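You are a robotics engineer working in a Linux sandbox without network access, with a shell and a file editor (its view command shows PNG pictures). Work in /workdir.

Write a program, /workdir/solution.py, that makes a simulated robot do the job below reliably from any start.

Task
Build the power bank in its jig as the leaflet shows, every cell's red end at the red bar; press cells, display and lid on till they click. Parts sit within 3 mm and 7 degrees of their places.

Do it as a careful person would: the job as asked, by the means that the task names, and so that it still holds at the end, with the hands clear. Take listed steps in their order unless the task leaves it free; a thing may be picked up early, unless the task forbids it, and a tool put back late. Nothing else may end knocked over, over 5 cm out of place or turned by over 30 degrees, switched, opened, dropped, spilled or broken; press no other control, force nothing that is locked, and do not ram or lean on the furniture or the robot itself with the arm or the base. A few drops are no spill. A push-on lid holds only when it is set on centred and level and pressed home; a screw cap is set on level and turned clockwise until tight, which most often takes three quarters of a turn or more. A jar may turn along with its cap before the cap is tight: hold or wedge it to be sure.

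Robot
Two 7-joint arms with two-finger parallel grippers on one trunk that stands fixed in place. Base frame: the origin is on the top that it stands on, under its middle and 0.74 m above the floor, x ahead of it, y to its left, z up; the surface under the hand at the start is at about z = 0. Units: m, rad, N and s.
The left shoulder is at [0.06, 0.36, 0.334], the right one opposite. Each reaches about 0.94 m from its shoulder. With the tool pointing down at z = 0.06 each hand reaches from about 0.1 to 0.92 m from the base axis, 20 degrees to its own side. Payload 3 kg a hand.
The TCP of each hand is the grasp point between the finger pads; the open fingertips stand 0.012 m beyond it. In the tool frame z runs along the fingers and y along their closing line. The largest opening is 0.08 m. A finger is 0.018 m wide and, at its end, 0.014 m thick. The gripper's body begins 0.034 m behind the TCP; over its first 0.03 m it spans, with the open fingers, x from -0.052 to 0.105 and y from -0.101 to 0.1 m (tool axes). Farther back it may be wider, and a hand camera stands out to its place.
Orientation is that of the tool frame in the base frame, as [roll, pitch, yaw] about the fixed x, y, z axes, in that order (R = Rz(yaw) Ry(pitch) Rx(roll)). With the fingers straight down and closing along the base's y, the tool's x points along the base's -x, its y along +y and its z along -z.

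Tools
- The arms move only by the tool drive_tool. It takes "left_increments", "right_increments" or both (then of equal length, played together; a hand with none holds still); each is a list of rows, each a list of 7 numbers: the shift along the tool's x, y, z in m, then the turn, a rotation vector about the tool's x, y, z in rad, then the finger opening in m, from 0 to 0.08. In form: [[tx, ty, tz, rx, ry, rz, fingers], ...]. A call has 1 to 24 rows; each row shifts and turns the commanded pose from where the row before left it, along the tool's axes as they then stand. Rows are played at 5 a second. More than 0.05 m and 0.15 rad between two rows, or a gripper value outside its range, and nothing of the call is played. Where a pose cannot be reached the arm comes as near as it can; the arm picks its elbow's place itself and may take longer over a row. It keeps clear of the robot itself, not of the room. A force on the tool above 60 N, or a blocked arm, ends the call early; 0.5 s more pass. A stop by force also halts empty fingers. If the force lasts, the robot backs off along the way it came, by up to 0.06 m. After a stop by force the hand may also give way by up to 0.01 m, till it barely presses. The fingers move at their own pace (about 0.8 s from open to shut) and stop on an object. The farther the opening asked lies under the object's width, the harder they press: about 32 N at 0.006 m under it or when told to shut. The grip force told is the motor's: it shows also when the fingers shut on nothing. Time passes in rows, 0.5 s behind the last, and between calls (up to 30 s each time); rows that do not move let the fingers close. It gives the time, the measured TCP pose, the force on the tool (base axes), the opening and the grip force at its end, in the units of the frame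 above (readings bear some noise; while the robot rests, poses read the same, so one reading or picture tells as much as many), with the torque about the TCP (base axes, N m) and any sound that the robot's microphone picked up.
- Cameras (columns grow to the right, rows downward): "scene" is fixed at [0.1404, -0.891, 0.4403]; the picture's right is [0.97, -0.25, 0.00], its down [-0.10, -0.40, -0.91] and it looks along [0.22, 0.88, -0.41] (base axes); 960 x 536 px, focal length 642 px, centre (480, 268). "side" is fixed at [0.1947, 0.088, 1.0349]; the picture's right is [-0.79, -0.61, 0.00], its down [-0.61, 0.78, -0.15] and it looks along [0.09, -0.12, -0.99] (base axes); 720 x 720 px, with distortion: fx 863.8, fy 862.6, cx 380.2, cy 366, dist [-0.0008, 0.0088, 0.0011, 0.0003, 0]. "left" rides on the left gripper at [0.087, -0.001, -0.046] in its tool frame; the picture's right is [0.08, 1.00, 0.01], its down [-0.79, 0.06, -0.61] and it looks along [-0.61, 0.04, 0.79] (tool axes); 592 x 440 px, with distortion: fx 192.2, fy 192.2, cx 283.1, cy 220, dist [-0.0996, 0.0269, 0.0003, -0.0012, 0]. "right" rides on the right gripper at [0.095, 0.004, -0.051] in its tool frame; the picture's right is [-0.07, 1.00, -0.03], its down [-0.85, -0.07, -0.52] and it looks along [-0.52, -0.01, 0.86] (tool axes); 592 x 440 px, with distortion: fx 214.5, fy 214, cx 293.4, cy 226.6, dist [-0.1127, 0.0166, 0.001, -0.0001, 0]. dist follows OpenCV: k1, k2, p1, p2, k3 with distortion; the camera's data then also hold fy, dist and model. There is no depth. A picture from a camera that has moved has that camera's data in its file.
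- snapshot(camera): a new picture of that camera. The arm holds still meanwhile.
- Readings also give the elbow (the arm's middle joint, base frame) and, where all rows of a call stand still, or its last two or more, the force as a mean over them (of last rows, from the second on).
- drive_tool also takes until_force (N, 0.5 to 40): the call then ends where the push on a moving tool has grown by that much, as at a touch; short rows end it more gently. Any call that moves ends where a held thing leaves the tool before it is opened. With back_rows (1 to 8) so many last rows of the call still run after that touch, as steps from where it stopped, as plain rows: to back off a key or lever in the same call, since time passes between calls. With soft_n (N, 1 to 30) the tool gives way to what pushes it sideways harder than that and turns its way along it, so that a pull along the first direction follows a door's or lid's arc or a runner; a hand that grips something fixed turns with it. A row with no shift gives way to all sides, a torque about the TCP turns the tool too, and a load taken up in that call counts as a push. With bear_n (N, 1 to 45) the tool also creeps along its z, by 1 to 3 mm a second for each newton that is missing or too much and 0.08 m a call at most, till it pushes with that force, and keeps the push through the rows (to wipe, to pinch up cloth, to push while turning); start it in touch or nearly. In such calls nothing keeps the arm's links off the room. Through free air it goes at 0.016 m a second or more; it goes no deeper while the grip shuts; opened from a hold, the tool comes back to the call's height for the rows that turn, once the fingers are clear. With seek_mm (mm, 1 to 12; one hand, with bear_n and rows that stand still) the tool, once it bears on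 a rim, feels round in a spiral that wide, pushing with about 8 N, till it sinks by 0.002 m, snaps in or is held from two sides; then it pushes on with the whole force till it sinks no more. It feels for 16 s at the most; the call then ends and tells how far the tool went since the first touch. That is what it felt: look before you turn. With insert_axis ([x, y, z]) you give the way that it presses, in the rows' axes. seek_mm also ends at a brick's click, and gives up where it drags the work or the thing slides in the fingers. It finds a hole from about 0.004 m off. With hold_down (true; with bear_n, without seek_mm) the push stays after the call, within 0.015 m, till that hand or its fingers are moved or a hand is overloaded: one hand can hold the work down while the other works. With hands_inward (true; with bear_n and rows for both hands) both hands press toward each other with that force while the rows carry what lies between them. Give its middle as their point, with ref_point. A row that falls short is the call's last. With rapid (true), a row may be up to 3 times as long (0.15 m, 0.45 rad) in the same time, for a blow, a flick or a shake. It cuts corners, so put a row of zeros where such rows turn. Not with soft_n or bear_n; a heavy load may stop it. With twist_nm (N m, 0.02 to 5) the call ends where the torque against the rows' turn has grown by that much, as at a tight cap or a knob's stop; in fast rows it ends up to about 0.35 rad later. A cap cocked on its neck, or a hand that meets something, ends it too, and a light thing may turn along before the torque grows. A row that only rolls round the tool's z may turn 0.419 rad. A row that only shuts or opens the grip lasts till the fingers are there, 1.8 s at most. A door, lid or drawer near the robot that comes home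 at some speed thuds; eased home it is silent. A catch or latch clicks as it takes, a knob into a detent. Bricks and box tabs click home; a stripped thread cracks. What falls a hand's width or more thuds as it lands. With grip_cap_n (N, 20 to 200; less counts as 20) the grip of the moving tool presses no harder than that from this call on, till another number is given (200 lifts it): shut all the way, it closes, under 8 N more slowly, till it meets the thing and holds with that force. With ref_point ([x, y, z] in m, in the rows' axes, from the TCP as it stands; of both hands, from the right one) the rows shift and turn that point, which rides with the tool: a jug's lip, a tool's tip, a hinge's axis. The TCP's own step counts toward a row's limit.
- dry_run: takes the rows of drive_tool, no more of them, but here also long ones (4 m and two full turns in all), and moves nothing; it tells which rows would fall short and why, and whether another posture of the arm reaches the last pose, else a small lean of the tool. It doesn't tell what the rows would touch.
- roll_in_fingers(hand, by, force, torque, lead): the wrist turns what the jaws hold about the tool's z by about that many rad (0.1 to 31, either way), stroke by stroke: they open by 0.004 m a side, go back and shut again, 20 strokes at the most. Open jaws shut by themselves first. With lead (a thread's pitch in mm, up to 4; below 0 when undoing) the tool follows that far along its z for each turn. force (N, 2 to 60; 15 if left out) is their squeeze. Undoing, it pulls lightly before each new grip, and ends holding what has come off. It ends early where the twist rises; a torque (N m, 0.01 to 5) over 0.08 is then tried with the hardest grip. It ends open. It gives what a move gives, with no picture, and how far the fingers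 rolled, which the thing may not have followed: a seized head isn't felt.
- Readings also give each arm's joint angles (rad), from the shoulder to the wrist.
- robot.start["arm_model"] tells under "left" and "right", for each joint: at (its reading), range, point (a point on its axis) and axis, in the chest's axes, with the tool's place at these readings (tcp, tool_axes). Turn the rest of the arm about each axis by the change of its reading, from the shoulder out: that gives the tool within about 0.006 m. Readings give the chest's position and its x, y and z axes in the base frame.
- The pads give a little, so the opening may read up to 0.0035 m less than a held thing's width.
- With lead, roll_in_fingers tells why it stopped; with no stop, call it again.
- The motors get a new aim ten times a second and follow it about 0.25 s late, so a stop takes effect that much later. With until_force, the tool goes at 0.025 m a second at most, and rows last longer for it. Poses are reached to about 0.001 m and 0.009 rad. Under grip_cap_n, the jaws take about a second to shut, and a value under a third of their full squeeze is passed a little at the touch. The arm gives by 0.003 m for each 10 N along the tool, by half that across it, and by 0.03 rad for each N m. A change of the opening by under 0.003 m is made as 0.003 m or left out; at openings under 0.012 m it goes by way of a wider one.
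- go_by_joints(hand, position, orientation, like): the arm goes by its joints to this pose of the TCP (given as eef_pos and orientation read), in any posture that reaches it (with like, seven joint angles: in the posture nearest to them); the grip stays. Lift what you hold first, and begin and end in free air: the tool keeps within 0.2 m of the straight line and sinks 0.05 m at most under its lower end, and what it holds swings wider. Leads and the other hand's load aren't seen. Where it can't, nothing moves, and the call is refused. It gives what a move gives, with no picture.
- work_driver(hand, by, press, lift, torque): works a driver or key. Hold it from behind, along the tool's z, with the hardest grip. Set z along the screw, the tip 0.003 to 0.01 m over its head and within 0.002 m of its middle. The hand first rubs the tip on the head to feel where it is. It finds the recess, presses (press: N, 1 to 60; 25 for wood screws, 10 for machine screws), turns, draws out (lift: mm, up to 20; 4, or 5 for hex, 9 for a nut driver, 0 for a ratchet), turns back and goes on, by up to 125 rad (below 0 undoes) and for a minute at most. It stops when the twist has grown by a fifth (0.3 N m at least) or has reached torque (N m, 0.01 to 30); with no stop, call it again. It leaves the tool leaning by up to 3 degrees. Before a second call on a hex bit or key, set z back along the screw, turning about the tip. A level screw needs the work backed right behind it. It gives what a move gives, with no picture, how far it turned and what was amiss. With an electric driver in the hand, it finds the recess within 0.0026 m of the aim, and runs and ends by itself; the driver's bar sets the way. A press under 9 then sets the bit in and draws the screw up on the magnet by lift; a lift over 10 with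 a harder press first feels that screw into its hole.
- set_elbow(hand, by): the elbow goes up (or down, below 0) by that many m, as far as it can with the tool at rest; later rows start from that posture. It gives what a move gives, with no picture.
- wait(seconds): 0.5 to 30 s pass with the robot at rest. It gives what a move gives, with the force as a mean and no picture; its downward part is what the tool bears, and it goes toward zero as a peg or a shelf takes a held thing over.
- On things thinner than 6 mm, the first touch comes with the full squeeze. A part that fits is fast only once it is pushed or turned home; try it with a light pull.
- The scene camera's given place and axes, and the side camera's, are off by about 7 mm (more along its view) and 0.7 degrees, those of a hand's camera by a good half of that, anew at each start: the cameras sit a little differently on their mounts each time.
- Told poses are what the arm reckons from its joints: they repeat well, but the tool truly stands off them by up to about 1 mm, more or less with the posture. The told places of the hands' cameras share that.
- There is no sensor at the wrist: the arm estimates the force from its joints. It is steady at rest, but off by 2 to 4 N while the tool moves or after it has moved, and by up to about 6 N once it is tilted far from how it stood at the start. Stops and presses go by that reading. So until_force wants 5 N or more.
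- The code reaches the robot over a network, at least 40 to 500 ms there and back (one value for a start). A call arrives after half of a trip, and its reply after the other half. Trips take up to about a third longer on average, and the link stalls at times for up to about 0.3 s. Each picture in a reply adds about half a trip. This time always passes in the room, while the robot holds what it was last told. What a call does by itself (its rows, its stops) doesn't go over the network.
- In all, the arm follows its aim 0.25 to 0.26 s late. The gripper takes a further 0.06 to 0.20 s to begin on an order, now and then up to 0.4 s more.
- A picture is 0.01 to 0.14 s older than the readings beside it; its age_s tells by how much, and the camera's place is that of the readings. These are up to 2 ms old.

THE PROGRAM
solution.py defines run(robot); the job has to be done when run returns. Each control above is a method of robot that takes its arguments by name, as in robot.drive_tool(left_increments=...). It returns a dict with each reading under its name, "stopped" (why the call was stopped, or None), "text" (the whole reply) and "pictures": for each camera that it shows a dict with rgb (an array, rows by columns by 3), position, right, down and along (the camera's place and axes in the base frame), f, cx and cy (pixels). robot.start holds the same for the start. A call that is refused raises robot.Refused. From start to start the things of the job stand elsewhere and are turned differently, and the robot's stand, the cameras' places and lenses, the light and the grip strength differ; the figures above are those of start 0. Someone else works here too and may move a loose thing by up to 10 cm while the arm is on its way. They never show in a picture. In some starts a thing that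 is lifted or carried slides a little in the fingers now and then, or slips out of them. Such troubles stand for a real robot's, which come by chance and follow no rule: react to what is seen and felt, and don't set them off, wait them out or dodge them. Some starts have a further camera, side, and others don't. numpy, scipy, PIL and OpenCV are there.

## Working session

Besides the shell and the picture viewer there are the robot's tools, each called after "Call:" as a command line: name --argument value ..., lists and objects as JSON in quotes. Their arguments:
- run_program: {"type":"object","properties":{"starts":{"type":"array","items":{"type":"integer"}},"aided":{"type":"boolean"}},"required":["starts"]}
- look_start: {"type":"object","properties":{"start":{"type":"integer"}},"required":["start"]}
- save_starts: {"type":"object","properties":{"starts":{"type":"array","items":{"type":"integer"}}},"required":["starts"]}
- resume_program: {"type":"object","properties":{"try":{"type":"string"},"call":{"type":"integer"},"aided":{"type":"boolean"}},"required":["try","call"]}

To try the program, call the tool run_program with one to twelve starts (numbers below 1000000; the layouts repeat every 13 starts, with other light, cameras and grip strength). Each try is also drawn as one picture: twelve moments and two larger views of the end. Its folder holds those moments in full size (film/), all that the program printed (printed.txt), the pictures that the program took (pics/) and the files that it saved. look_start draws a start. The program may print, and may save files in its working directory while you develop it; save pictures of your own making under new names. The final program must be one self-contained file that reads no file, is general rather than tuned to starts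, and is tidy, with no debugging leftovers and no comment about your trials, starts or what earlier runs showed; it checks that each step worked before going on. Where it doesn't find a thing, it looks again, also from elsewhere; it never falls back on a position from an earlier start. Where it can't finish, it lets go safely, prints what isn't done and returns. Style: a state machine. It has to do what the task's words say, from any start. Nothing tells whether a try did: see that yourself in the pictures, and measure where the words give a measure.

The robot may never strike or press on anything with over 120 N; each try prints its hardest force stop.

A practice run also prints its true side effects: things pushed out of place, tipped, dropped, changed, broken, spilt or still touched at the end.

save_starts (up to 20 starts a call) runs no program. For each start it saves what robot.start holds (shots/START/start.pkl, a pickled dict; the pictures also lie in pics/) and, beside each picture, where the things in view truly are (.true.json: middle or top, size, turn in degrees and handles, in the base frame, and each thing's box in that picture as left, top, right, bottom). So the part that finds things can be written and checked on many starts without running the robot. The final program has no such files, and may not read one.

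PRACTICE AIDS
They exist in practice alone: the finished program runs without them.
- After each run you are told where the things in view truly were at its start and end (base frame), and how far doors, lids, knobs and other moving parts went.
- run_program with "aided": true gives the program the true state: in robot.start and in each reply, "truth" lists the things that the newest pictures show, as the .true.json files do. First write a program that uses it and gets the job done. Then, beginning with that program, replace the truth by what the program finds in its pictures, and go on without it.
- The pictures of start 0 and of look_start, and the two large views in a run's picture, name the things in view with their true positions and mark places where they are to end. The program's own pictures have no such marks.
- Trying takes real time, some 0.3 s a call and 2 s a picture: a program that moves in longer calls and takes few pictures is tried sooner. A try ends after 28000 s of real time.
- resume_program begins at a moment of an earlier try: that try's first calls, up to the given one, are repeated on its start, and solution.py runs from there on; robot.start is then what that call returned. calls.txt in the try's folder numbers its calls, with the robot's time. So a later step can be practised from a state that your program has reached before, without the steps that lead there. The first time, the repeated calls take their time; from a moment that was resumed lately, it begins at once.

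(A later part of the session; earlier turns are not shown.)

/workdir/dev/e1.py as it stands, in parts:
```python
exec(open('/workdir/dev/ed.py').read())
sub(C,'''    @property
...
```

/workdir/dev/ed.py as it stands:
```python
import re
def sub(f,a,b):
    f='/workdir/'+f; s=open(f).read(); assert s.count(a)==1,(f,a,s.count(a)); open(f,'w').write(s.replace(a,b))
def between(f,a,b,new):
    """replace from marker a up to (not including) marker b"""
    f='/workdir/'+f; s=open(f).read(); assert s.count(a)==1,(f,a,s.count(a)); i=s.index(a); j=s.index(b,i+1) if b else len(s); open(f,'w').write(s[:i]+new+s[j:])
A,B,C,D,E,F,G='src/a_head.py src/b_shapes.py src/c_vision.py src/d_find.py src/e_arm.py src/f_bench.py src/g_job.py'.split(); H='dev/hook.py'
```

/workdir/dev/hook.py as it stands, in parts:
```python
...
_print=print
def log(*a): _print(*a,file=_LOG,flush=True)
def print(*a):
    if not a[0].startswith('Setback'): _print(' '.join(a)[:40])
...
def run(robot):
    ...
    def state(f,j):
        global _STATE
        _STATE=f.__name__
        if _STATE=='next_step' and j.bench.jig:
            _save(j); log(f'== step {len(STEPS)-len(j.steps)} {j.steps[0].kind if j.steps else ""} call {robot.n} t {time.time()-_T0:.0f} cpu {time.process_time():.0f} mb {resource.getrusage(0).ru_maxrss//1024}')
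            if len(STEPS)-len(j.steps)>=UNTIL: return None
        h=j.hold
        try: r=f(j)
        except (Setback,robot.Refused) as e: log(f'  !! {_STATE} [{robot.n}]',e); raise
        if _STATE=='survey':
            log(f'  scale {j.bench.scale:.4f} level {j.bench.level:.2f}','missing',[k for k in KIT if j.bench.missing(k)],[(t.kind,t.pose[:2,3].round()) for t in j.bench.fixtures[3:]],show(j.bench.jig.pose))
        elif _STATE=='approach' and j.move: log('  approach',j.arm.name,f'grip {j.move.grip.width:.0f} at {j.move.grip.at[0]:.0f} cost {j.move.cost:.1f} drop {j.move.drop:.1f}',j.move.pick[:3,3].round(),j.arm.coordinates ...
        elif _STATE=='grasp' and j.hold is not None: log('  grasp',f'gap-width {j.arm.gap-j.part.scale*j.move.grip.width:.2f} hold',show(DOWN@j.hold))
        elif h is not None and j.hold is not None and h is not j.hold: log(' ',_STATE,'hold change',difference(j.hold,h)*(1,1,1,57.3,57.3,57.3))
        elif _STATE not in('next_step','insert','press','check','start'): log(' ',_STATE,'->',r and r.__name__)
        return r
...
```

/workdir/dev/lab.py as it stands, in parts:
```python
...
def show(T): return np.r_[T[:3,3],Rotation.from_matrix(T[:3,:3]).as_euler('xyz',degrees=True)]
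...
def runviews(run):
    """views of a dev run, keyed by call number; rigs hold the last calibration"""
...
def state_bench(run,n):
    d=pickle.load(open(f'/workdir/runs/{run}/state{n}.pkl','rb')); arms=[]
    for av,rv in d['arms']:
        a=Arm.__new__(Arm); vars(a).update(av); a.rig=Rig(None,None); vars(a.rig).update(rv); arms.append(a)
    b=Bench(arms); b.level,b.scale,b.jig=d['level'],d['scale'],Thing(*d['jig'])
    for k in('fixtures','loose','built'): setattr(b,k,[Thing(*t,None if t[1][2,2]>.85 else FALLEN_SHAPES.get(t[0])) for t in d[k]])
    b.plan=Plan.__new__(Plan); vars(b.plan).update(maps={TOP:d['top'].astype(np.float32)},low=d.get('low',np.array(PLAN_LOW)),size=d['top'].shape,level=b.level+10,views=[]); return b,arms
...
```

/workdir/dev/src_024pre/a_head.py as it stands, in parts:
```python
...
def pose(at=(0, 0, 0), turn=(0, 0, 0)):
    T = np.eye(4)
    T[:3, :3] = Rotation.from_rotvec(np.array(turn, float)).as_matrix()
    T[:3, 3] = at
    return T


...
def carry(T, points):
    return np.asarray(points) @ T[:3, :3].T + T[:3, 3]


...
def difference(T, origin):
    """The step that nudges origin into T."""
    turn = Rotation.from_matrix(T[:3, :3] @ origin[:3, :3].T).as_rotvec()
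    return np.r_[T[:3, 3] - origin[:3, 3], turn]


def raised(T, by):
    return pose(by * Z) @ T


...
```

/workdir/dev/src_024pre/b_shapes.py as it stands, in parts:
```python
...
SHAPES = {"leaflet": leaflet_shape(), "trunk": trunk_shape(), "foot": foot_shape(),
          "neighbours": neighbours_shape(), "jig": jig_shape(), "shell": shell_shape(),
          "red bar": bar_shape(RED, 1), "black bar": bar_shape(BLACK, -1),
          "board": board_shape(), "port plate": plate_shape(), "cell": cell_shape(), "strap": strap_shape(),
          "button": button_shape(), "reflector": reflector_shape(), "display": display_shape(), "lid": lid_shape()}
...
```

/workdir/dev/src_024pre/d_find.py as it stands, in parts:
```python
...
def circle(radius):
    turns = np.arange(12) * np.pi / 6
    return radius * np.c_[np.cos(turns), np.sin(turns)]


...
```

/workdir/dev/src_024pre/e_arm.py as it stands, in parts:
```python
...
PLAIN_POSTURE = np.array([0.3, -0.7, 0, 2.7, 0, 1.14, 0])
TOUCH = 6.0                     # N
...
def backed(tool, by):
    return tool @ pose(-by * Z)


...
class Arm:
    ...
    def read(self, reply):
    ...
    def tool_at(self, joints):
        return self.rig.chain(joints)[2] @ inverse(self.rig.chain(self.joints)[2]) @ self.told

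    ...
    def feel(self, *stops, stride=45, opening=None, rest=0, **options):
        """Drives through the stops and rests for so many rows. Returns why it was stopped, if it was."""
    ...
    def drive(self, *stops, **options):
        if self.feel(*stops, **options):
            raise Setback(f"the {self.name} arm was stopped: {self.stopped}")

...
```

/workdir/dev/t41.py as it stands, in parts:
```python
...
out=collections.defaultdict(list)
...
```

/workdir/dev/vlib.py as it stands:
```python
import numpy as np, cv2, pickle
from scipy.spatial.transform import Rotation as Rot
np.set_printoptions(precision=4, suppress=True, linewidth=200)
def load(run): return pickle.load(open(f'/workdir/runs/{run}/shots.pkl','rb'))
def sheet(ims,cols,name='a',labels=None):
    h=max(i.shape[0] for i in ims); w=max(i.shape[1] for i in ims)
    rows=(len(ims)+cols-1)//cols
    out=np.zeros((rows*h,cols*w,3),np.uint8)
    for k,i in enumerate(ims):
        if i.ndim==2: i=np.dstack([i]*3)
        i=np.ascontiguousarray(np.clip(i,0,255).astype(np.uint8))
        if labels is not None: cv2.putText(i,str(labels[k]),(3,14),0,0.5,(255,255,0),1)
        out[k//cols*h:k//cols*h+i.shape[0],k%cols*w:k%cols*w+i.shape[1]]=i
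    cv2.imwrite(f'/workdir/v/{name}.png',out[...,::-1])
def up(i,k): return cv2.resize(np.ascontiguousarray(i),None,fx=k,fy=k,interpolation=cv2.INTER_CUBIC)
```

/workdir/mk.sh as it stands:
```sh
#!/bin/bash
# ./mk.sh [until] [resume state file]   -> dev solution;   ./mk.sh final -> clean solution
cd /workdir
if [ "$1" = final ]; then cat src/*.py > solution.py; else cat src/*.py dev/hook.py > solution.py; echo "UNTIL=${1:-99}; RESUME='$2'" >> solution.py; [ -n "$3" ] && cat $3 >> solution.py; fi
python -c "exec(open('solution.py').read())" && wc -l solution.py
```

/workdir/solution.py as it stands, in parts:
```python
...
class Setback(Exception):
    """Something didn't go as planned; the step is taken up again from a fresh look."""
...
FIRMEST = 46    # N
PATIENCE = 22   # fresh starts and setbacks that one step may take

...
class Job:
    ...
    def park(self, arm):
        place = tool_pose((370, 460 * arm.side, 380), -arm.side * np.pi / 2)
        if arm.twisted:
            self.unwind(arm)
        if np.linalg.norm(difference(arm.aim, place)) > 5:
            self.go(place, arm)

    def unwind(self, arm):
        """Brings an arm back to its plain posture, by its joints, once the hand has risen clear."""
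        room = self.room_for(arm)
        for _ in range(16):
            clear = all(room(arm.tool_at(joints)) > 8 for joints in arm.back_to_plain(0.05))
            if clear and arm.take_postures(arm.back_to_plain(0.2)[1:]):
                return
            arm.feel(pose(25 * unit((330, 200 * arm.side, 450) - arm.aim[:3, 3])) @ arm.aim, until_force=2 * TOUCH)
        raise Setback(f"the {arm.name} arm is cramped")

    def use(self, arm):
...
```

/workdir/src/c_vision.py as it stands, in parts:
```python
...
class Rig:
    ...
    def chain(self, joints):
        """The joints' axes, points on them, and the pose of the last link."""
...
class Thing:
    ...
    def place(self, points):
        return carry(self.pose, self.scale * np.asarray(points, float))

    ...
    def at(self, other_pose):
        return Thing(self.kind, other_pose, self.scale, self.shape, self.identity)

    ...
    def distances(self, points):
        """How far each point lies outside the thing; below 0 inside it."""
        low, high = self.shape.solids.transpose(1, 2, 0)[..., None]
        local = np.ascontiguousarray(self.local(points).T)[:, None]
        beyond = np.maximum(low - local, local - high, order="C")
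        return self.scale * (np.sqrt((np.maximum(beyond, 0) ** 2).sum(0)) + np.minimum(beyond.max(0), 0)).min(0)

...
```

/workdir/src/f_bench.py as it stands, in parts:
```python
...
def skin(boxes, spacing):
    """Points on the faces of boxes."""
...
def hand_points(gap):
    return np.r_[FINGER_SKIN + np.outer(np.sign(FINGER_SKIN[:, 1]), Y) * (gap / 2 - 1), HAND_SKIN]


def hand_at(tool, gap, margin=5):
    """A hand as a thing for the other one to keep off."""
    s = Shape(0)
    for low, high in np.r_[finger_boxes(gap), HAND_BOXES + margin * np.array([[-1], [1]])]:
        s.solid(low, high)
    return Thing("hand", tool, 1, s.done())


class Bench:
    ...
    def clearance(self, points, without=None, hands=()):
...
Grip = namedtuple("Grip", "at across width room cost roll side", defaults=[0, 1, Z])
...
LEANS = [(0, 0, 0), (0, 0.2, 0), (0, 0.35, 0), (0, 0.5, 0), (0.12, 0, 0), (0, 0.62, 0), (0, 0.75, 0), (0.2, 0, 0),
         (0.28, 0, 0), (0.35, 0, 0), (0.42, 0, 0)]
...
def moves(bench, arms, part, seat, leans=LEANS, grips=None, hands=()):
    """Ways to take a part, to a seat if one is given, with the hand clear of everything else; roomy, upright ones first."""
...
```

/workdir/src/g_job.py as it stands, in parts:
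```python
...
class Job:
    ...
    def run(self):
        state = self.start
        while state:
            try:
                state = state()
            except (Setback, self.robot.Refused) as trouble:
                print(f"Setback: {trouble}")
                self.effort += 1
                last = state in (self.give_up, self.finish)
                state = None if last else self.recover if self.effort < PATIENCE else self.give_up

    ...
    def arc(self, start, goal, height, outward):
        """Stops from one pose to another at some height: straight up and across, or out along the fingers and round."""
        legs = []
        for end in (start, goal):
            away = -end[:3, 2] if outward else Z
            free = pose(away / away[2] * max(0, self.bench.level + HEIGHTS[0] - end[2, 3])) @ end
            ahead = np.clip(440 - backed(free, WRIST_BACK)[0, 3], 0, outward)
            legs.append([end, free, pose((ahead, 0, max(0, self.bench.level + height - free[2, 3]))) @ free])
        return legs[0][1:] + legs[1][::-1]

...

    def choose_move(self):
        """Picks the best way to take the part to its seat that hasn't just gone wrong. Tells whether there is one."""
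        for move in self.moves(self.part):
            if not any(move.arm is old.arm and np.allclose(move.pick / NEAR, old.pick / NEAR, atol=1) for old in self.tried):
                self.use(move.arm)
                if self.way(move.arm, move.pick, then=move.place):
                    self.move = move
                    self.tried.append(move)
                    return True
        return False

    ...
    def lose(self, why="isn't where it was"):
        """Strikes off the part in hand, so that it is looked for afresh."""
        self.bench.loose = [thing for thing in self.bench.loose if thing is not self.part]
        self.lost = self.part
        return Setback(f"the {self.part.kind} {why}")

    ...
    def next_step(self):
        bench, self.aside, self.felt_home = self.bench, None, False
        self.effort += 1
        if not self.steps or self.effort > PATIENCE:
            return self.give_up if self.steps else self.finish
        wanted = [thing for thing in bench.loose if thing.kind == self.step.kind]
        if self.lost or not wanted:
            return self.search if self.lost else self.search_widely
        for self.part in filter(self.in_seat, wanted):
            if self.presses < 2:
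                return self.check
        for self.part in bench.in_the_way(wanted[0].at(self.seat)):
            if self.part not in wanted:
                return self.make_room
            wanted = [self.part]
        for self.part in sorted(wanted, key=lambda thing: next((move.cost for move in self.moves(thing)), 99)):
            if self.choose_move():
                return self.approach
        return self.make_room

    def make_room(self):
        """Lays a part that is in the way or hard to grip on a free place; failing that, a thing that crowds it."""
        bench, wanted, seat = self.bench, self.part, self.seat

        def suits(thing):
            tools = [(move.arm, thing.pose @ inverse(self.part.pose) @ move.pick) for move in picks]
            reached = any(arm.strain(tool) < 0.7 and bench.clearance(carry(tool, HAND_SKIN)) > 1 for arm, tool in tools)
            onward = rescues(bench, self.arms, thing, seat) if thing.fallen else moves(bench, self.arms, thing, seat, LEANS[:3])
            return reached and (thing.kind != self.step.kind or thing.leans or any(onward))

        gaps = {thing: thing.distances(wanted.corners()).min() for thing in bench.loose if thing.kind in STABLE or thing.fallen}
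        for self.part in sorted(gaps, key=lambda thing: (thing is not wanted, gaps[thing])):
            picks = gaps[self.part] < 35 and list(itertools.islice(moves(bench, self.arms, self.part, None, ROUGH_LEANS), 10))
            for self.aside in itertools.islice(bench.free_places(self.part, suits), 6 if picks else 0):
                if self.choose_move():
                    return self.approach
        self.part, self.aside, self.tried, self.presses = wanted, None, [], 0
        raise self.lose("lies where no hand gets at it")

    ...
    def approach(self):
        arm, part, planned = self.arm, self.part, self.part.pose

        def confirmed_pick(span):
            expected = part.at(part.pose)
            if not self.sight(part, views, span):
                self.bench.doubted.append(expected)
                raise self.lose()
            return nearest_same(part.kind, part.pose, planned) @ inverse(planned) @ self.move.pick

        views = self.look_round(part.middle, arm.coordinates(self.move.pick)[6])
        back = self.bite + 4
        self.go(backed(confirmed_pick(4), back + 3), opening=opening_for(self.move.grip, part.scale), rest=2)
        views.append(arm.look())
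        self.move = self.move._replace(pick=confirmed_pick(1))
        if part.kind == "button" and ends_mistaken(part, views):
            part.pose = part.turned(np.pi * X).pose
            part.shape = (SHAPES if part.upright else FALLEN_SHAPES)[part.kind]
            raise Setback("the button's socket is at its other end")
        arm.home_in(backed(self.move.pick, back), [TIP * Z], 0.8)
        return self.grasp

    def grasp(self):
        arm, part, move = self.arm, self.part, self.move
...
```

```bash
cd /workdir && cat dev/L.sh dev/F.sh; dev/L.sh 025_start91 'step 2 black bar call 219' 62 170; echo ------; dev/L.sh 025_start89 'step 13 reflector call 797' 48 170
```

```text
#!/bin/bash
# L.sh run 'from-regex' nlines
sed -n "/$2/,\$p" /workdir/runs/$1/log.txt | grep -v " dry " | sed -e 's/; the commanded pose is now the measured one//' -e 's/  */ /g' -e 's/\[ /[/g' | cut -c1-${4:-150} | head -${3:-40}
#!/bin/bash
sed -e 's/; the commanded pose is now the measured one//' -e 's/(1 is at the shoulder)//' -e 's/hand would fall short//' -e 's/another posture of the arm reaches the last pose/OTHER/' -e 's/  */ /g' -e 's/\[ /[/g' | cut -c1-${1:-170}
== step 2 black bar call 219 t 388 cpu 47 mb 266
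 [220] unwind from [0.47 0.56 0.68 2.07 -0.56 1.12 0.18]
 sight [232, 235] [-0.4 0.04 -0.26 -0. 0. 0.04] [0.9 0.94] foot 3.43
 sight [232, 235, 238] [0.05 -0.16 0.13 0. -0. 0.07] [0.91 0.94 0.88] foot 3.56
 home 2 [-0.16 0.52 0.12 -4.97 -0.37 4.78]
 approach left grip 2 at 0 cost 0.1 drop 0.0 [412. 159. 28.] [-0. -0. -1.46] [-0. -0. -1.46]
 [241] feel [0.04 -0.19 -0.4 ] z 27.26 F [-0.1 1.4 0.2] gap 14.10
 grasp gap-width -1.29 hold [-0.28 -0. -23.84 -0. 0.29 -0. ]
 [247] sabotage left the tool at [346. 68. 70.]
 !! bring [247] the left arm was stopped: SABOTAGE: the held thing left the tool
 recover -> next_step
== step 2 black bar call 251 t 413 cpu 47 mb 266
 stray black bar [254] within 190: [384.92 129.71 4.91] tilt 90 share 0.94 TRUE [385. 129. 5.] 90 41s
 stray black bar [266] within 25: [384.96 129.85 5.03] tilt 90 share 0.92 TRUE [385. 129. 5.] 90 52s
 search -> next_step
== step 2 black bar call 275 t 717 cpu 140 mb 266
 make_room -> approach
 sight [281, 284] [-0.07 0.14 -0.09 -0. -0.01 0. ] [0.94 0.95] foot 4.06
 sight [281, 284, 287] [0.08 0.06 -0.03 0. -0.02 -0. ] [0.94 0.94 0.97] foot 4.12
 home 1 [-0.54 0.44 -0.14 4.06 0.35 3.69]
 approach left grip 17 at -60 cost 1.4 drop 0.0 [383. 190. 18.] [0. -0. -1.54] [0. 0. -1.54]
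 [289] feel [-0.34 -0.16 2.06] z 18.43 F [-0.3 1.1 6.3] gap 23.00
 !! grasp [291] the fingers didn't close on the black bar
 recover -> next_step
== step 2 black bar call 295 t 755 cpu 144 mb 266
 stray black bar [298] within 190: [385.03 129.41 5.09] tilt 90 share 0.94 TRUE [385. 129. 5.] 90 56s
 stray black bar [310] within 25: [385.04 129.52 5.05] tilt 90 share 0.92 TRUE [385. 129. 5.] 90 53s
 search -> next_step
== step 2 black bar call 319 t 1141 cpu 254 mb 266
 make_room -> approach
 sight [325, 328] [-0.22 0.41 -0.1 0. -0. -0. ] [0.94 0.93] foot 4.35
 sight [325, 328, 331] [-0.07 -0.02 -0.07 0. -0.02 -0. ] [0.93 0.92 0.94] foot 4.33
 home 2 [-0. -0.12 0.51 1.55 0.28 1.61]
 approach right grip 17 at -60 cost 1.9 drop 0.0 [383. 190. 18.] [0. -0. 1.6] [0. 0. 1.6]
 [334] feel [0.29 -0.42 2.01] z 18.60 F [-0.5 -1.9 4.3] gap 22.70
 !! grasp [336] the fingers didn't close on the black bar
 recover -> next_step
== step 2 black bar call 340 t 1184 cpu 257 mb 266
 stray black bar [345] within 190: [383.39 129.36 5.14] tilt 90 share 0.94 TRUE [384. 129. 5.] 90 47s
 stray black bar [357] within 25: [383.43 129.51 5.14] tilt 90 share 0.92 TRUE [384. 129. 5.] 90 47s
 search -> next_step
== step 2 black bar call 366 t 1430 cpu 352 mb 266
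 sight [371, 374] [0. -0.1 0.04 -0. -0.02 0. ] [0.92 0.93] foot 3.94
 sight [371, 374, 377] [-0.06 -0.08 -0.21 0. 0.01 -0. ] [0.93 0.87 0.88] foot 3.86
 home 1 [-0.25 0.09 -0.13 -5.2 0.01 -3. ]
 approach left grip 17 at 45 cost 4.8 drop 0.0 [387. 85. 17.] [0. 0. -1.5] [-0.79 -0. 0. ]
 [379] feel [-0.25 0.39 2.37] z 18.48 F [0.7 -1.2 0.7] gap 24.00
 !! grasp [381] the fingers didn't close on the black bar
 recover -> next_step
== step 2 black bar call 385 t 1465 cpu 356 mb 266
 stray black bar [388] within 190: [383.42 129.38 4.88] tilt 90 share 0.95 TRUE [384. 129. 5.] 90 37s
 stray black bar [400] within 25: [383.6 129.45 4.99] tilt 90 share 0.92 TRUE [384. 129. 5.] 90 47s
 search -> next_step
== step 2 black bar call 409 t 1583 cpu 441 mb 266
 sight [414, 417] [-0.09 -0.09 0.18 0. -0.04 -0. ] [0.92 0.93] foot 3.80
 sight [414, 417, 420] [0.1 0.05 -0.11 0. -0.02 0. ] [0.92 0.88 0.87] foot 3.85
 home 1 [-0.25 0.64 0.73 0.83 2.29 -1.4 ]
 approach left grip 17 at -45 cost 5.2 drop 0.0 [380. 174. 17.] [0. -0. -1.5] [-0.79 -0. 0. ]
 [422] feel [-0.25 -0.27 0.33] z 16.43 F [0.7 -0.2 0.3] gap 24.00
 grasp gap-width -1.52 hold [44.73 8.46 -11.22 90. -0.02 0. ]
 bring -> hand_over
 [428] TRUTH off [-0.29 -0.55 0.31] tilt 45
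------
== step 13 reflector call 797 t 1970 cpu 485 mb 258
 [800] unwind from [0.46 -0.91 -0.55 2.6 -0.43 1.38 -1.26]
 sight [814, 817] [-0.14 -0.43 0.16 0. -0. -2.87] [0.96 0.93] foot 0.08
 sight [814, 817, 821] [-0.07 0.17 -0.08 -0. 0. 0.69] [0.96 0.89 0.59] foot -0.00
 home 3 [-0.11 -0.56 0.18 -3.87 -0.24 5.19]
 approach left grip 15 at 0 cost 0.4 drop 0.9 [163. 20. 12.] [0. -0. -3.14] [-0. -0. -1.55]
 [825] feel [0.29 -0.26 -0.58] z 11.36 F [-0.2 -1.1 1.1] gap 21.90
 grasp gap-width -1.31 hold [0.16 0. -17.44 0. -0.24 -0. ]
 [831] sabotage left the tool at [310. -70. 48.]
 !! bring [831] the left arm was stopped: SABOTAGE: the held thing left the tool
 recover -> check
 base [836, 839] [0.49 0.35 0.04] 0.66 [0.14 0.35 0. ] 0.72
 sight [836, 839] [-0.4 5.32 1.39 -0. 0. 4.24] [0.3 0.46] foot 22.59
 !! check [839] the reflector isn't where it was
 recover -> next_step
== step 13 reflector call 841 t 2000 cpu 488 mb 258
 stray reflector [846] within 190: [326.04 -62.38 16.4 ] tilt 40 share 0.61 TRUE [326. -63. 16.] 45 9s
 [856] unwind from [0.6 -1. -0.63 2.59 -0.53 1.45 -1.13]
 stray reflector [868] within 25: [326.26 -62.08 15.24] tilt 41 share 0.56 TRUE [326. -63. 16.] 45 8s
 search -> next_step
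== step 13 reflector call 877 t 2041 cpu 507 mb 258
 make_room -> approach
 sight [881, 884] [0.49 0.31 0.91 9.53 -3.22 10.49] [0.57 0.55] foot 14.33
 sight [881, 884, 887] [-0. -0.57 0.01 -2.95 -0.77 -3.03] [0.56 0.61 0.49] foot 14.28
 home 2 [-0.47 -0.24 -0.35 3.23 -3.7 1.85]
 approach right grip 12 at -1 cost 12.0 drop 0.0 [324. -79. 23.] [0.21 -0.07 3.04] [0. -0. 1.69]
 [890] feel [0.26 0.48 0.08] z 23.44 F [-1.2 0.3 0.3] gap 45.80
 !! grasp [892] the fingers didn't close on the reflector
 recover -> next_step
== step 13 reflector call 896 t 2100 cpu 528 mb 258
 stray reflector [899] within 190: [326.63 -70.22 16.31] tilt 64 share 0.65 TRUE [327. -71. 16.] 60 9s
 stray reflector [911] within 25: [326.82 -70.85 16.04] tilt 64 share 0.62 TRUE [327. -71. 16.] 60 6s
 search -> next_step
== step 13 reflector call 920 t 2134 cpu 544 mb 258
 make_room -> approach
 sight [924, 927] [0.17 0.79 0.78 3.82 6.63 2.18] [0.57 0.83] foot 15.30
 sight [924, 927, 930] [-0.3 -0.05 0.5 -0.39 2.8 -0.27] [0.61 0.84 0.7 ] foot 15.49
 home 1 [-0.27 0.2 0.24 1.87 4.88 5.17]
 approach right grip 14 at -1 cost 0.8 drop 0.0 [328. -71. 28.] [0.01 0.17 1.66] [-0. -0. 1.61]
 [932] feel [0.2 0.01 0.31] z 27.94 F [-0.5 0. -0.6] gap 20.00
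 !! grasp [934] the fingers didn't close on the reflector
 recover -> next_step
== step 13 reflector call 938 t 2195 cpu 578 mb 258
 stray reflector [941] within 190: [326.11 -73.53 11.28] tilt 0 share 0.53 TRUE [325. -71. 11.] 90 7s
 stray reflector [953] within 25: [325.24 -69.92 10.91] tilt 90 share 0.60 TRUE [325. -71. 11.] 90 9s
 search -> next_step
== step 13 reflector call 962 t 2228 cpu 594 mb 258
 !! make_room [962] the reflector lies where no hand gets at it
```

```bash
cd /workdir && grep -c "def drags" src/f_bench.py; cat > dev/e2.py <<'E'
exec(open('/workdir/dev/ed.py').read())
sub(G,"away = -end[:3, 2] if outward else Z","away = -end[:3, 2] if outward and end[2, 2] < -0.3 else Z")
sub(G,"except (Setback, self.robot.Refused) as trouble:","except (Setback, self.robot.Refused, ValueError, IndexError) as trouble:")
sub(H,"log(f'  !! {_STATE} [{robot.n}]',e); raise\n","log(f'  !! {_STATE} [{robot.n}]',e); raise\n        except Exception: log(f'  !! {_STATE} [{robot.n}] the code EXCEPTION',traceback.format_exc()); _print('EXCEPTION'); raise\n")
open('/workdir/'+F,'a').write('''

def drags(bench, arms, part):
    """Ways to set the shut fingertips on a part and to draw it to where it can be gripped."""
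    def clear(points, shift, least):
        return all(bench.clearance(points + share * shift, part) > least for share in np.linspace(0.2, 1, 5))

    def frees(shift):
        there = part.at(pose(0.8 * shift) @ part.pose)
        return clear(part.place(skin(part.shape.solids, 3)) + Z, shift, -0.3) and any(moves(bench, arms, there, None, LEANS[:4]))

    up = part.pose[2, :3]
    top = part.shape.middle + (np.abs(up) @ part.shape.size / 2 + 1) * up
    touches = [Grip(top + off * np.cross(up, across), across, 0, 0, abs(off) / 6, 0, up)
               for across in circle(1)[:6] @ part.pose[:2, :3] for off in (0, 6, -6)]
    shifts = list(itertools.islice(filter(frees, (np.r_[way, 0] for far in (22, 36, 50) for way in circle(far))), 6))
    for move in moves(bench, arms, part, None, LEANS, touches) if shifts else ():
        for shift in [shift for shift in shifts if clear(carry(move.pick, hand_points(0)), shift, 0.8)][:1]:
            yield move._replace(place=pose(shift) @ move.pick)
''')
sub(G,'''    def choose_move(self):
        """Picks the best way to take the part to its seat that hasn't just gone wrong. Tells whether there is one."""
        for move in self.moves(self.part):
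''','''    def choose_move(self, choices):
        """Picks the best of these ways to move the part that hasn't just gone wrong. Tells whether there is one."""
        for move in choices:
''')
s=open('/workdir/'+G).read().replace("self.choose_move():","self.choose_move(self.moves(self.part)):"); open('/workdir/'+G,'w').write(s)
sub(G,'''        self.part, self.aside, self.tried, self.presses = wanted, None, [], 0
''','''        self.part, self.aside = wanted, None
        if wanted in gaps and self.choose_move(drags(bench, self.arms, wanted)):
            return self.approach
        self.tried, self.presses = [], 0
''')
sub(G,'''        """Lays a part that is in the way or hard to grip on a free place; failing that, a thing that crowds it."""''',
'''        """Lays a part that is in the way or hard to grip on a free place; else a thing that crowds it; else drags it out."""''')
sub(G,'''        return self.grasp

''','''        return self.grasp if self.width else self.drag

    def drag(self):
        arm, move = self.arm, self.move
        arm.feel(backed(move.pick, -4), stride=1.5, until_force=TOUCH)
        pressed = raised(arm.aim, -2)
        arm.feel(pressed, pose(difference(move.place, pressed)[:3] * (1, 1, 0)) @ pressed, stride=3, until_force=4 * TOUCH)
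        arm.drive(raised(arm.aim, 20), stride=5)
        self.lose()
        return self.next_step

''')
E
python dev/e2.py; grep -n "def circle" -A4 src/*.py; cd dev; timeout 570 python t69.py 025_start89 025_start93 023_start84 023_start83 023_start82 020_start61 020_start56 2>&1 | cut -c1-220
```

```text
0
src/d_find.py:106:def circle(radius):
src/d_find.py-107-    turns = np.arange(12) * np.pi / 6
src/d_find.py-108-    return radius * np.c_[np.cos(turns), np.sin(turns)]
src/d_find.py-109-
src/d_find.py-110-
/workdir/dev/t69.py:19: UserWarning: Gimbal lock detected. Setting third angle to zero since it is not possible to uniquely determine all angles.
  if 'no hand gets' in l and k not in done: done.add(k); offline(run,n,k)
025_start89 264 red bar [371.  44.  -5.  90.  -0. -90.] fallen True jig-local [-36.  71.  -7.] [(6, 'jig'), (24, 'shell')]
    -> approach ('red bar', 'left', np.float64(0.5), 0, array([0.  , 2.15, 8.5 ]), array([362.,  44.,   9.]), array([-0.  , -0.  , -1.57]), False) 4s
025_start89 962 reflector [330. -70.  11.  -1. -90.   0.] fallen True jig-local [78. 30.  9.] [(1, 'shell'), (3, 'jig')]
    -> approach ('reflector', 'right', np.float64(0.7), 0, array([7.08, 0.  , 5.  ]), array([325., -70.,  30.]), array([0.  , 0.  , 1.05]), False) 61s
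025_start93 228 red bar [386.  74.  -3.  90.   0.  87.] fallen True jig-local [-43.  66.  -7.] [(2, 'jig'), (20, 'shell')]
    -> approach ('red bar', 'left', np.float64(1.5), 0, array([-2.73,  2.15, 13.84]), array([400.,  71.,  12.]), array([ 0.  , -0.  , -0.52]), False) 4s
023_start84 371 black bar [238.  16.  -8.  90.   0. -97.] fallen True jig-local [-42. -71.  -6.] [(9, 'jig'), (28, 'shell')]
    -> approach ('black bar', 'left', np.float64(0.2), 0, array([0.  , 2.15, 8.5 ]), array([229.,  17.,   6.]), array([-0.  ,  0.  , -3.14]), False) 4s
023_start84 1029 button [ 158. -399.   -9.    0.   -0.  -10.] fallen False jig-local [358. -91.  -1.] [(18, 'foot'), (151, 'neighbours')]
    -> approach ('button', 'right', np.float64(33.5), 10.8, array([ 0. ,  0. , 10.8]), array([ 167., -426.,   15.]), array([-0.14,  0.84,  0.17]), array([ 442., -492.])) 11s
023_start83 454 port plate [ 266. -112.   -7.  -88.  -90.    0.] fallen True jig-local [126. -30.  -7.] [(2, 'jig'), (23, 'shell')]
    -> approach ('port plate', 'right', np.float64(5.1), 58.2, array([ 0.35,  0.  , -2.  ]), array([ 266., -114.,    6.]), array([-0. ,  0. ,  1.6]), False) 1s
023_start83 1051 button [252. -26.   5.  -8. -90.   0.] fallen True jig-local [ 46. -50.   6.] [(0, 'jig'), (5, 'shell')]
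    -> approach ('button', 'right', np.float64(0.4), 0, array([6.22, 0.  , 6.7 ]), array([245., -25.,  23.]), array([ 0.  , -0.  ,  3.14]), False) 74s
023_start82 890 button [  69.  -13.   -4. -162.  -90.    0.] fallen True jig-local [  24. -213.   -2.] [(12, 'trunk'), (160, 'jig')]
    -> the button lies where no hand gets at it 117s
020_start61 1131 button [497.  43.   2.  81. -90.   0.] fallen True jig-local [-13. 215.  -3.] [(4, 'leaflet'), (150, 'jig')]
    -> approach ('button', 'left', np.float64(1.7), 0, array([ 6.22, -0.  ,  6.7 ]), array([490.,  38.,  19.]), array([-0.05, -0.34,  0.  ]), False) 38s
020_start56 649 port plate [ 278. -128.   -5.   -0.   55.  -69.] fallen True jig-local [139. -19.   2.] [(7, 'jig'), (29, 'shell')]
    -> approach ('port plate', 'right', np.float64(1.3), np.float64(17.8), array([ 1.23, 14.55,  9.19]), array([ 295., -131.,   11.]), array([ 0. , -0. ,  3.5]), array([ 369., -430.])) 2s
020_start56 1114 strap [213. -11.  -9.   0.   0.  88.] fallen False jig-local [ 21. -85.  -6.] [(22, 'jig'), (39, 'shell')]
    -> approach ('strap', 'left', np.float64(0.2), 0, array([-0. ,  0. ,  3.4]), array([213., -11.,   7.]), array([-0.  ,  0.  , -2.62]), False) 34s
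020_start56 1579 reflector [ 56. 275.  -5.  -0.   0.   0.] fallen False jig-local [-246. -238.    2.] [(-4, 'foot'), (205, 'neighbours')]
    -> the reflector lies where no hand gets at it 26s
```

```bash
cd /workdir && dev/L.sh 025_start92 'step 12 display call 614' 34 170; echo ------; dev/L.sh 025_start94 'step 4 port plate call 258' 70 170 | grep -v "home\|== step\|-> next" | sed -n 8,50p;  dev/L.sh 025_start94 'step 8 cell call 699' 10 250
```

```text
== step 12 display call 614 t 874 cpu 71 mb 260
 sight [620, 623] [-4.14 -3.02 2. 0. 0. 0. ] [0. 0.] foot 1.98
 !! approach [623] the display isn't where it was
 [626] feel [0.94 1.43 0.21] z 386.65 F [0.7 -0.4 -0.8] gap 22.60
 [627] feel [1.14 0.24 0.31] z 393.15 F [0. 0.2 -0.8] gap 22.60
 [628] feel [1.04 0.96 0.41] z 399.66 F [0.9 -0.2 -0.5] gap 22.60
 [629] feel [1.13 1.38 -0.19] z 405.46 F [0.6 -0.8 -0.4] gap 22.60
 [630] feel [1.03 1.4 0.6 ] z 412.67 F [1.4 -0.2 -1.5] gap 22.60
 [631] feel [1.02 1.01 0.7 ] z 419.17 F [0.2 0.2 -0.2] gap 22.60
 [632] feel [0.51 1.03 0.01] z 424.97 F [0.7 -0.3 -1.2] gap 22.60
 [633] feel [1.32 1.44 0.4 ] z 431.78 F [-0.3 0.4 -0.5] gap 22.60
 [634] feel [0.7 0.85 0.01] z 437.88 F [-0.2 0. -0.4] gap 22.60
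 [635] feel [0.52 0.97 -0.12] z 444.18 F [0. 0.1 -0.7] gap 22.60
 [636] feel [1.28 1.37 0.5 ] z 451.28 F [0.7 0.3 -1. ] gap 22.60
 [637] feel [1.29 1.47 0.12] z 444.18 F [0.2 1.9 0. ] gap 22.60
 [638] feel [0.76 1.04 0.15] z 450.98 F [0.5 -0.5 -0.3] gap 22.60
 [639] feel [1.29 1.07 -0.07] z 443.98 F [1.1 0.9 -1.1] gap 22.60
 [640] feel [0.46 1.14 -0.15] z 450.68 F [1.4 -0.4 0.2] gap 22.60
 [641] feel [1.09 1.47 0.13] z 444.18 F [0. 0.8 -0.1] gap 22.60
 !! recover [641] the right arm is cramped
 recover -> next_step
== step 12 display call 645 t 896 cpu 72 mb 260
 stray display [650] within 190: [157.87 -152.77 0.43] tilt 0 share 0.98 TRUE [158. -153. 0.] 0 21s
 stray display [662] within 25: [157.87 -152.87 -0.19] tilt 0 share 0.97 TRUE [158. -153. 0.] 0 19s
 search -> next_step
== step 12 display call 671 t 1060 cpu 112 mb 260
 sight [677, 684] [-0.39 -0.15 0.32 0. -0. -0.09] [0.97 0.97] foot 0.31
 sight [677, 684, 688] [-0. -0.03 0.09 -0. 0. -0.09] [0.97 0.97 0.97] foot 0.40
 home 1 [0.4 0.22 -0.02 -3.91 0.68 -0.69]
 approach left grip 26 at 0 cost 2.1 drop 1.8 [158. -153. 14.] [-0. -0. -2.94] [-0. -0. -1.5]
 [690] feel [-0.1 0.11 0.31] z 14.62 F [0.1 -0.4 2.5] gap 33.30
 grasp gap-width -1.22 hold [-0.33 0. -19.52 0. -0.19 0. ]
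 [696] sabotage left the tool at [309. -230. 52.]
 !! bring [696] the left arm was stopped: SABOTAGE: the held thing left the tool
------
 [284] unwind from [0.16 0.55 0.86 2.16 -0.75 0.82 -0.83]
 stray port plate [297] within 190: [321.76 -171.84 -1.09] tilt 90 share 0.96 TRUE [322. -172. -1.] 90 23s
 stray port plate [309] within 25: [321.68 -171.83 -1.24] tilt 90 share 0.84 TRUE [322. -172. -1.] 90 33s
 make_room -> approach
 sight [324, 327] [0.14 -0.14 -0. -0.02 -0. -0. ] [0.96 0.93] foot 3.94
 sight [324, 327, 331] [-0.11 0.02 -0.07 -0.03 0. -0. ] [0.96 0.93 0.94] foot 4.04
 approach left grip 20 at -0 cost 2.2 drop 0.0 [304. -191. 11.] [-0. 0. -2.32] [0. 0. -1.62]
 [333] feel [0.34 0.35 6.2 ] z 16.07 F [-0.4 -0.3 1.8] gap 26.00
 !! grasp [333] the port plate has something beside it that the fingers met
 stray port plate [341] within 190: [321.82 -171.83 -1.1 ] tilt 90 share 0.95 TRUE [322. -172. -1.] 90 17s
 stray port plate [353] within 25: [321.9 -171.85 -1.13] tilt 90 share 0.89 TRUE [322. -172. -1.] 90 33s
 make_room -> approach
 sight [366, 369] [-0.13 -0.11 -0.06 -0. -0. -0. ] [0.9 0.92] foot 4.31
 sight [366, 369, 372] [0.01 -0.04 -0.09 0.04 -0. 0. ] [0.89 0.91 0.9 ] foot 4.31
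 approach right grip 20 at -0 cost 2.9 drop 0.2 [304. -190. 11.] [-0.15 0.14 0.82] [-0.2 0.01 1.52]
 [375] feel [0.95 0.89 5.14] z 15.35 F [1.6 -1.3 2.6] gap 25.70
 !! grasp [375] the port plate has something beside it that the fingers met
 stray port plate [380] within 190: [321.8 -171.88 -1.31] tilt 90 share 0.95 TRUE [322. -172. -1.] 90 21s
 stray port plate [392] within 25: [321.72 -171.87 -1.04] tilt 90 share 0.89 TRUE [322. -172. -1.] 90 27s
 make_room -> approach
 sight [407, 410] [0.33 -0.21 0.01 -0.03 -0. -0. ] [0.98 0.92] foot 3.95
 sight [407, 410, 414] [-0. 0.08 -0.02 0.02 -0. -0. ] [0.98 0.91 0.92] foot 3.95
 approach left grip 20 at -0 cost 4.0 drop 0.2 [304. -191. 11.] [-0.15 0.14 -2.32] [-0.2 0.01 -1.62]
 [416] feel [1.35 0.58 5.75] z 15.61 F [1.7 1.5 2.1] gap 26.00
 !! grasp [416] the port plate has something beside it that the fingers met
 [419] unwind from [0.27 0.77 0.75 2.05 -0.79 0.64 -0.63]
 stray port plate [433] within 190: [321.79 -171.95 -1.23] tilt 90 share 0.95 TRUE [322. -172. -1.] 90 22s
 stray port plate [445] within 25: [321.73 -171.93 -1.33] tilt 90 share 0.91 TRUE [322. -172. -1.] 90 33s
 make_room -> approach
 sight [458, 461] [-0.61 0.23 0.01 0.09 0. -0. ] [0.97 0.94] foot 4.60
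 sight [458, 461, 464] [0.28 -0.05 0.02 0.04 -0. 0. ] [0.97 0.94 0.87] foot 4.32
 approach right grip 58 at -0 cost 3.3 drop 0.2 [328. -178. 11.] [-0.14 -0.15 2.39] [-0.01 -0.2 3.09]
 [466] feel [-0.65 0.21 0.92] z 11.15 F [0.5 -0.9 6.7] gap 63.90
 grasp gap-width -0.35 hold [20.49 0. -8.39 180. 78.66 -0. ]
 [472] TRUTH off [-0.22 -0.23 0.49] tilt 90
 bring hold change [-0.35 -0.1 -0. 0. 0. -0.01]
 PINCH laid port plate [223.99 -91.47 -5.32]
 [474] feel [0.16 -0.24 3.43] z 7.44 F [0.5 -1.3 2.9] gap 57.70
 [477] feel [0.68 -0.73 0.21] z 53.42 F [0.7 0. 1.2] gap 61.70
== step 8 cell call 699 t 1619 cpu 340 mb 260
 sight [705, 708] [-3.6 2.09 -3.01 8.65 -0.07 -6.39] [0.76 0.67] foot 0.82
 [711] left hand out of reach, approached as far as the arm can: row 9 (row 9: joint 6 at its end (1 is at the shoulder); short by 0.02 m and 0.0 rad)
 !! approach [711] the left arm was stopped: out of reach
 recover -> next_step
== step 8 cell call 713 t 1631 cpu 343 mb 260
 sight [718, 721] [-0.17 -0.06 0.63 0. -0. -0.3 ] [0.71 0.73] foot 4.39
 sight [718, 721, 724] [-0.02 0. 0. 0. -0. -0. ] [0.74 0.7 0.7 ] foot 4.39
 home 1 [-0.54 0.17 0.29 1.74 -2.73 -3.21]
 approach left grip 18 at 0 cost 3.3 drop 9.3 [324. 110. 16.] [0. 0. -0.01] [0.3 0.01 -3.1 ]
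```

```bash
cd /workdir; cd dev; cat > t70.py <<'E'
exec(open('lab.py').read())
b,arms=state_bench('025_start92',614); V,_=runviews('025_start92'); a=arms[0]
q=V.S[623]['q']; print(q,show(arms[1].aim),show(a.aim))
hand=hand_at(arms[1].aim,arms[1].gap)
for j in np.linspace(q,PLAIN_POSTURE,8):
    T=a.rig.chain(j)[2]; P=carry(T,hand_points(22)); print(show(T).round(),sorted((round(t.distances(P).min()),t.kind) for t in b.fixtures+[hand])[:2])
b,arms=state_bench('025_start92',645); print(arms[0].joints,show(arms[0].aim),show(arms[1].aim)); a=arms[0]
for j in np.linspace(a.joints,PLAIN_POSTURE,8):
    T=a.rig.chain(j)[2]; P=carry(T,hand_points(22)); print(show(T).round(),sorted((round(t.distances(P).min()),t.kind) for t in b.fixtures+[hand])[:2])
print(SHAPES['neighbours'].solids,SHAPES['leaflet'].solids,SHAPES['trunk'].solids)
E
python t70.py; grep -n "\[62[4-6]\]" ../runs/025_start92/log.txt | cut -c1-250; sed -n 624,628p ../runs/025_start92/calls.txt | cut -c1-200
```

```text
[0.83 0.84 0.35 1.6  0.14 0.92 1.03] [370.04 460.05 380.   180.    -0.    90.  ] [ 364.33  -88.84   58.71 -180.    -22.92  -86.31]
[-19. 762. 202.   0.  23.  -2.] [(76, 'neighbours'), (231, 'foot')]
[-12. 672. 246.   2.  18.   3.] [(117, 'neighbours'), (141, 'foot')]
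[ -4. 574. 277.   2.  13.   7.] [(43, 'foot'), (109, 'neighbours')]
[ -2. 472. 300.   1.   9.   9.] [(-35, 'foot'), (100, 'neighbours')]
[-10. 370. 318.  -0.   6.  11.] [(-47, 'foot'), (101, 'neighbours')]
[-32. 272. 330.  -1.   3.  13.] [(-26, 'foot'), (121, 'neighbours')]
[-70. 182. 336.  -1.   2.  15.] [(44, 'trunk'), (54, 'foot')]
[-119.  101.  333.   -0.   -0.   17.] [(-24, 'trunk'), (141, 'foot')]
[ 0.43 -0.91 -0.58  2.59 -0.46  1.39 -1.44] [ 369.98 -460.01  380.01  180.      0.    -90.  ] [ 302.22 -255.9    97.06  180.    -22.92 -177.51]
[-122. -826.  377.   -0.    0.   90.] [(-71, 'neighbours'), (311, 'foot')]
[-174. -704.  373.   -1.    0.   80.] [(-26, 'neighbours'), (227, 'foot')]
[-210. -572.  367.   -1.   -0.   70.] [(86, 'neighbours'), (161, 'foot')]
[-229. -434.  360.   -1.   -0.   59.] [(119, 'foot'), (221, 'neighbours')]
[-229. -294.  353.   -1.   -1.   49.] [(110, 'foot'), (168, 'trunk')]
[-211. -155.  347.   -1.   -1.   38.] [(40, 'trunk'), (151, 'foot')]
[-174.  -22.  340.   -0.   -1.   28.] [(-25, 'trunk'), (226, 'foot')]
[-119.  101.  333.   -0.   -0.   17.] [(-24, 'trunk'), (141, 'foot')]
[[[-1500.   180.     0.]
  [  900.   900.  1200.]]

 [[   35.  -900.     0.]
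  [  900.   400.   100.]]

 [[    0.  -160.     0.]
  [  900.   400.   180.]]

 [[    0.  -115.     0.]
  [  900.   400.   300.]]

 [[  120.  -900.     0.]
  [  900.   400.   300.]]

 [[-1500.  -340.     0.]
  [ -935.     0.    30.]]

 [[-1500.   -25.     0.]
  [ -995.   400.   300.]]] [[[-212.     0.    -4. ]
  [ 212.   306.     0. ]]

 [[-127.2    0.  -150. ]
  [ 127.2  306.     0. ]]] [[[ -15.01  -56.02    0.  ]
  [  15.01   56.02   12.  ]]

 [[ -41.01  -41.01    0.  ]
  [  41.01   41.01   12.  ]]

 [[ -56.02  -15.01    0.  ]
  [  56.02   15.01   12.  ]]

 [[ -13.72  -51.19    0.  ]
  [  13.72   51.19   80.  ]]

 [[ -37.48  -37.48    0.  ]
  [  37.48   37.48   80.  ]]

 [[ -51.19  -13.72    0.  ]
  [  51.19   13.72   80.  ]]

 [[-110.    -30.     80.  ]
  [ 102.     30.    128.  ]]

 [[-200.    -25.    128.  ]
  [  45.     25.    300.  ]]]
200:    [626] feel [0.94 1.43 0.21] z 386.65 F [ 0.7 -0.4 -0.8] gap 22.60
624 874.4 s drive_tool
625 874.6 s dry_run
626 876.4 s drive_tool
627 878.1 s drive_tool
628 879.9 s drive_tool
```

```bash
cd /workdir/dev; cat > t70.py <<'E'
exec(open('lab.py').read())
b,arms=state_bench('025_start92',645); V,_=runviews('025_start92'); a=arms[0]
print(V.S[620]['hand'],V.S[623]['hand'],show(arms[1].aim))
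hand=hand_at(arms[1].aim,arms[1].gap)
for j in np.linspace(a.joints,PLAIN_POSTURE,5):
    T=a.tool_at(j); P=carry(T,hand_points(22)); print(show(T).round(),sorted((round(t.distances(P).min()),t.kind) for t in b.fixtures+[hand])[:2])
print(a.twisted,a.rig.chain(a.joints)[0][3])
b,arms=state_bench('025_start92',671); print(arms[0].joints,arms[0].rig.chain(arms[0].joints)[0][3])
E
python t70.py; cd ..; grep -c "unwind from" runs/025_*/log.txt;  grep -h "unwind from" runs/025_*/log.txt | awk '{$1="";print}' | cut -c13-60 | head -50 | paste - - 
```

```text
left left [ 302.22 -255.9    97.06  180.    -22.92 -177.51]
[ 371. -460.  380. -180.   -0.  -90.] [(84, 'hand'), (150, 'neighbours')]
[ 379. -408.  381. -179.   -0. -108.] [(29, 'hand'), (180, 'foot')]
[ 383. -357.  374. -179.    0. -126.] [(1, 'hand'), (184, 'foot')]
[ 382. -308.  359. -179.    1. -144.] [(-39, 'hand'), (165, 'foot')]
[ 376. -262.  338. -180.    0. -163.] [(-55, 'hand'), (157, 'foot')]
False [-0.04  0.9   0.43]
[ 0.98  0.1   0.15  2.97 -0.53  0.17 -0.26] [-0.9   0.43  0.01]
runs/025_start110/log.txt:5
runs/025_start85/log.txt:6
runs/025_start88/log.txt:5
runs/025_start89/log.txt:5
runs/025_start90/log.txt:8
runs/025_start91/log.txt:6
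runs/025_start92/log.txt:6
runs/025_start93/log.txt:4
runs/025_start94/log.txt:6
runs/025_start96/log.txt:5
 [-1.32 -0.23 2.29 2.8 0.55 0.29 -2.4 ]	 [-0.08 0.51 0.81 2.43 -0.97 0.66 0. ]
 [ 1.46 0.45 -0.6 2.23 0.22 0.9 -0.59]	 [ 0.49 -0.93 -0.56 2.6 -0.45 1.39 -1.21]
 [ 2.58 -1.09 -1.6 2.51 -1.3 1.12 -0.78]	 [-1.42 -0.32 2.35 2.68 0.64 0.33 -2.68]
 [ 0.15 0.6 0.77 2.22 -0.87 0.73 -1.26]	 [-1. -0.69 2.04 2.35 0.95 0.68 -1.15]
 [-1.16 -0.44 2.1 2.64 0.89 0.44 -1.4 ]	 [ 2.35 -1.07 -1.56 2.77 -1.8 1.02 -1.53]
 [ 0.6 -1. -0.62 2.59 -0.53 1.45 -1.12]	 [-1.2 -0.22 2.28 2.81 0.52 0.28 -2.28]
 [-1.19 -0.44 2.26 2.58 0.8 0.41 -1.21]	 [ 0.7 -1.08 -0.67 2.58 -0.59 1.52 -1.06]
 [ 1.61 0.12 -0.57 2.79 0.59 0.31 -0.87]	 [ 1.5 0.31 -0.25 2.29 -0.05 0.87 -0.35]
 [-2.09 1.06 2.21 2.57 -0.65 1.6 -1.01]	 [ 0.44 -0.9 -0.54 2.6 -0.42 1.37 -1.27]
 [-0.88 -0.5 1.97 2.7 1.08 0.49 -1.4 ]	 [ 0.46 -0.91 -0.55 2.6 -0.43 1.38 -1.26]
 [ 0.6 -1. -0.63 2.59 -0.53 1.45 -1.13]	 [-1.23 -0.21 2.12 2.86 0.64 0.27 -2.79]
 [ 0.52 0.6 0.66 2. -0.56 1.15 0.16]	 [-1.25 0.56 1.88 2.92 0.71 0.14 -0.14]
 [ 2.42 -1.17 -1.54 2.53 -1.35 1.15 0.29]	 [-1.93 0.53 2.25 2.83 -2.14 -0.14 -0.31]
 [ 1.56 0.29 -0.44 2.49 0.52 0.45 -0.68]	 [ 0.27 0.08 0.42 2.82 1.51 0.29 -2.39]
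 [-1.13 -0.2 2.05 2.78 0.45 0.36 -1.08]	 [-1.39 -0.18 2.26 2.85 0.43 0.26 -2.6 ]
 [ 0.47 0.56 0.68 2.07 -0.56 1.12 0.18]	 [-0.04 -0.49 0.69 2.83 1.46 0.89 -0.54]
 [ 2.36 -0.71 -1.78 2.73 -1.31 0.71 0.18]	 [ 2.29 -1.33 -1.62 2.57 -1.49 1.3 0.18]
 [ 0.52 -0.94 -0.58 2.6 -0.46 1.41 -1.19]	 [-1.85 1.3 2.12 2.52 -0.83 1.83 -0.87]
 [-1.39 -0.18 2.16 2.87 0.53 0.26 -1.99]	 [ 0.17 0.51 0.71 2.29 -0.8 0.68 0.13]
 [ 1.8 0.18 -1.02 2.96 1.28 0.31 -2. ]	 [ 1.77 0.69 -0.72 1.98 0.78 0.82 -0.78]
 [-0.75 -0.35 1.88 2.79 0.18 0.62 -0.59]	 [-1.35 -0.38 2.33 2.56 0.59 0.41 -2.44]
 [ 0.05 0.56 0.71 2.15 -0.27 0.9 0.83]	 [-1.09 0.6 1.47 2.73 0.12 0.43 -1.26]
 [ 0.78 -1.15 -0.69 2.57 -0.64 1.57 -0.97]	 [-1.41 -0.31 2.31 2.68 0.61 0.35 -2.68]
 [ 0.16 0.55 0.86 2.16 -0.75 0.82 -0.83]	 [ 0.27 0.77 0.75 2.05 -0.79 0.64 -0.63]
 [-0.01 0.13 0.7 2.8 -1.35 0.4 -0.78]	 [-1.11 0.64 1.38 2.84 -0.46 0.2 -0.78]
```

```bash
cd /workdir && cat > dev/e3.py <<'E'
exec(open('/workdir/dev/ed.py').read())
sub(G,'''        if arm.twisted:
            self.unwind(arm)
        if np.linalg.norm(difference(arm.aim, place)) > 5:
''','''        if np.linalg.norm(difference(arm.aim, place)) > 5:
            if arm.twisted:
                self.unwind(arm)
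''')
sub(G,'''        raise Setback(f"the {arm.name} arm is cramped")
''','')
sub(G,"PATIENCE = 22 ","PATIENCE = 40 ")
E
python dev/e3.py; ./mk.sh 2 /workdir/runs/025_start93/state228.pkl; echo "PATIENCE=9" >> solution.py
```

```text
2515 solution.py
```

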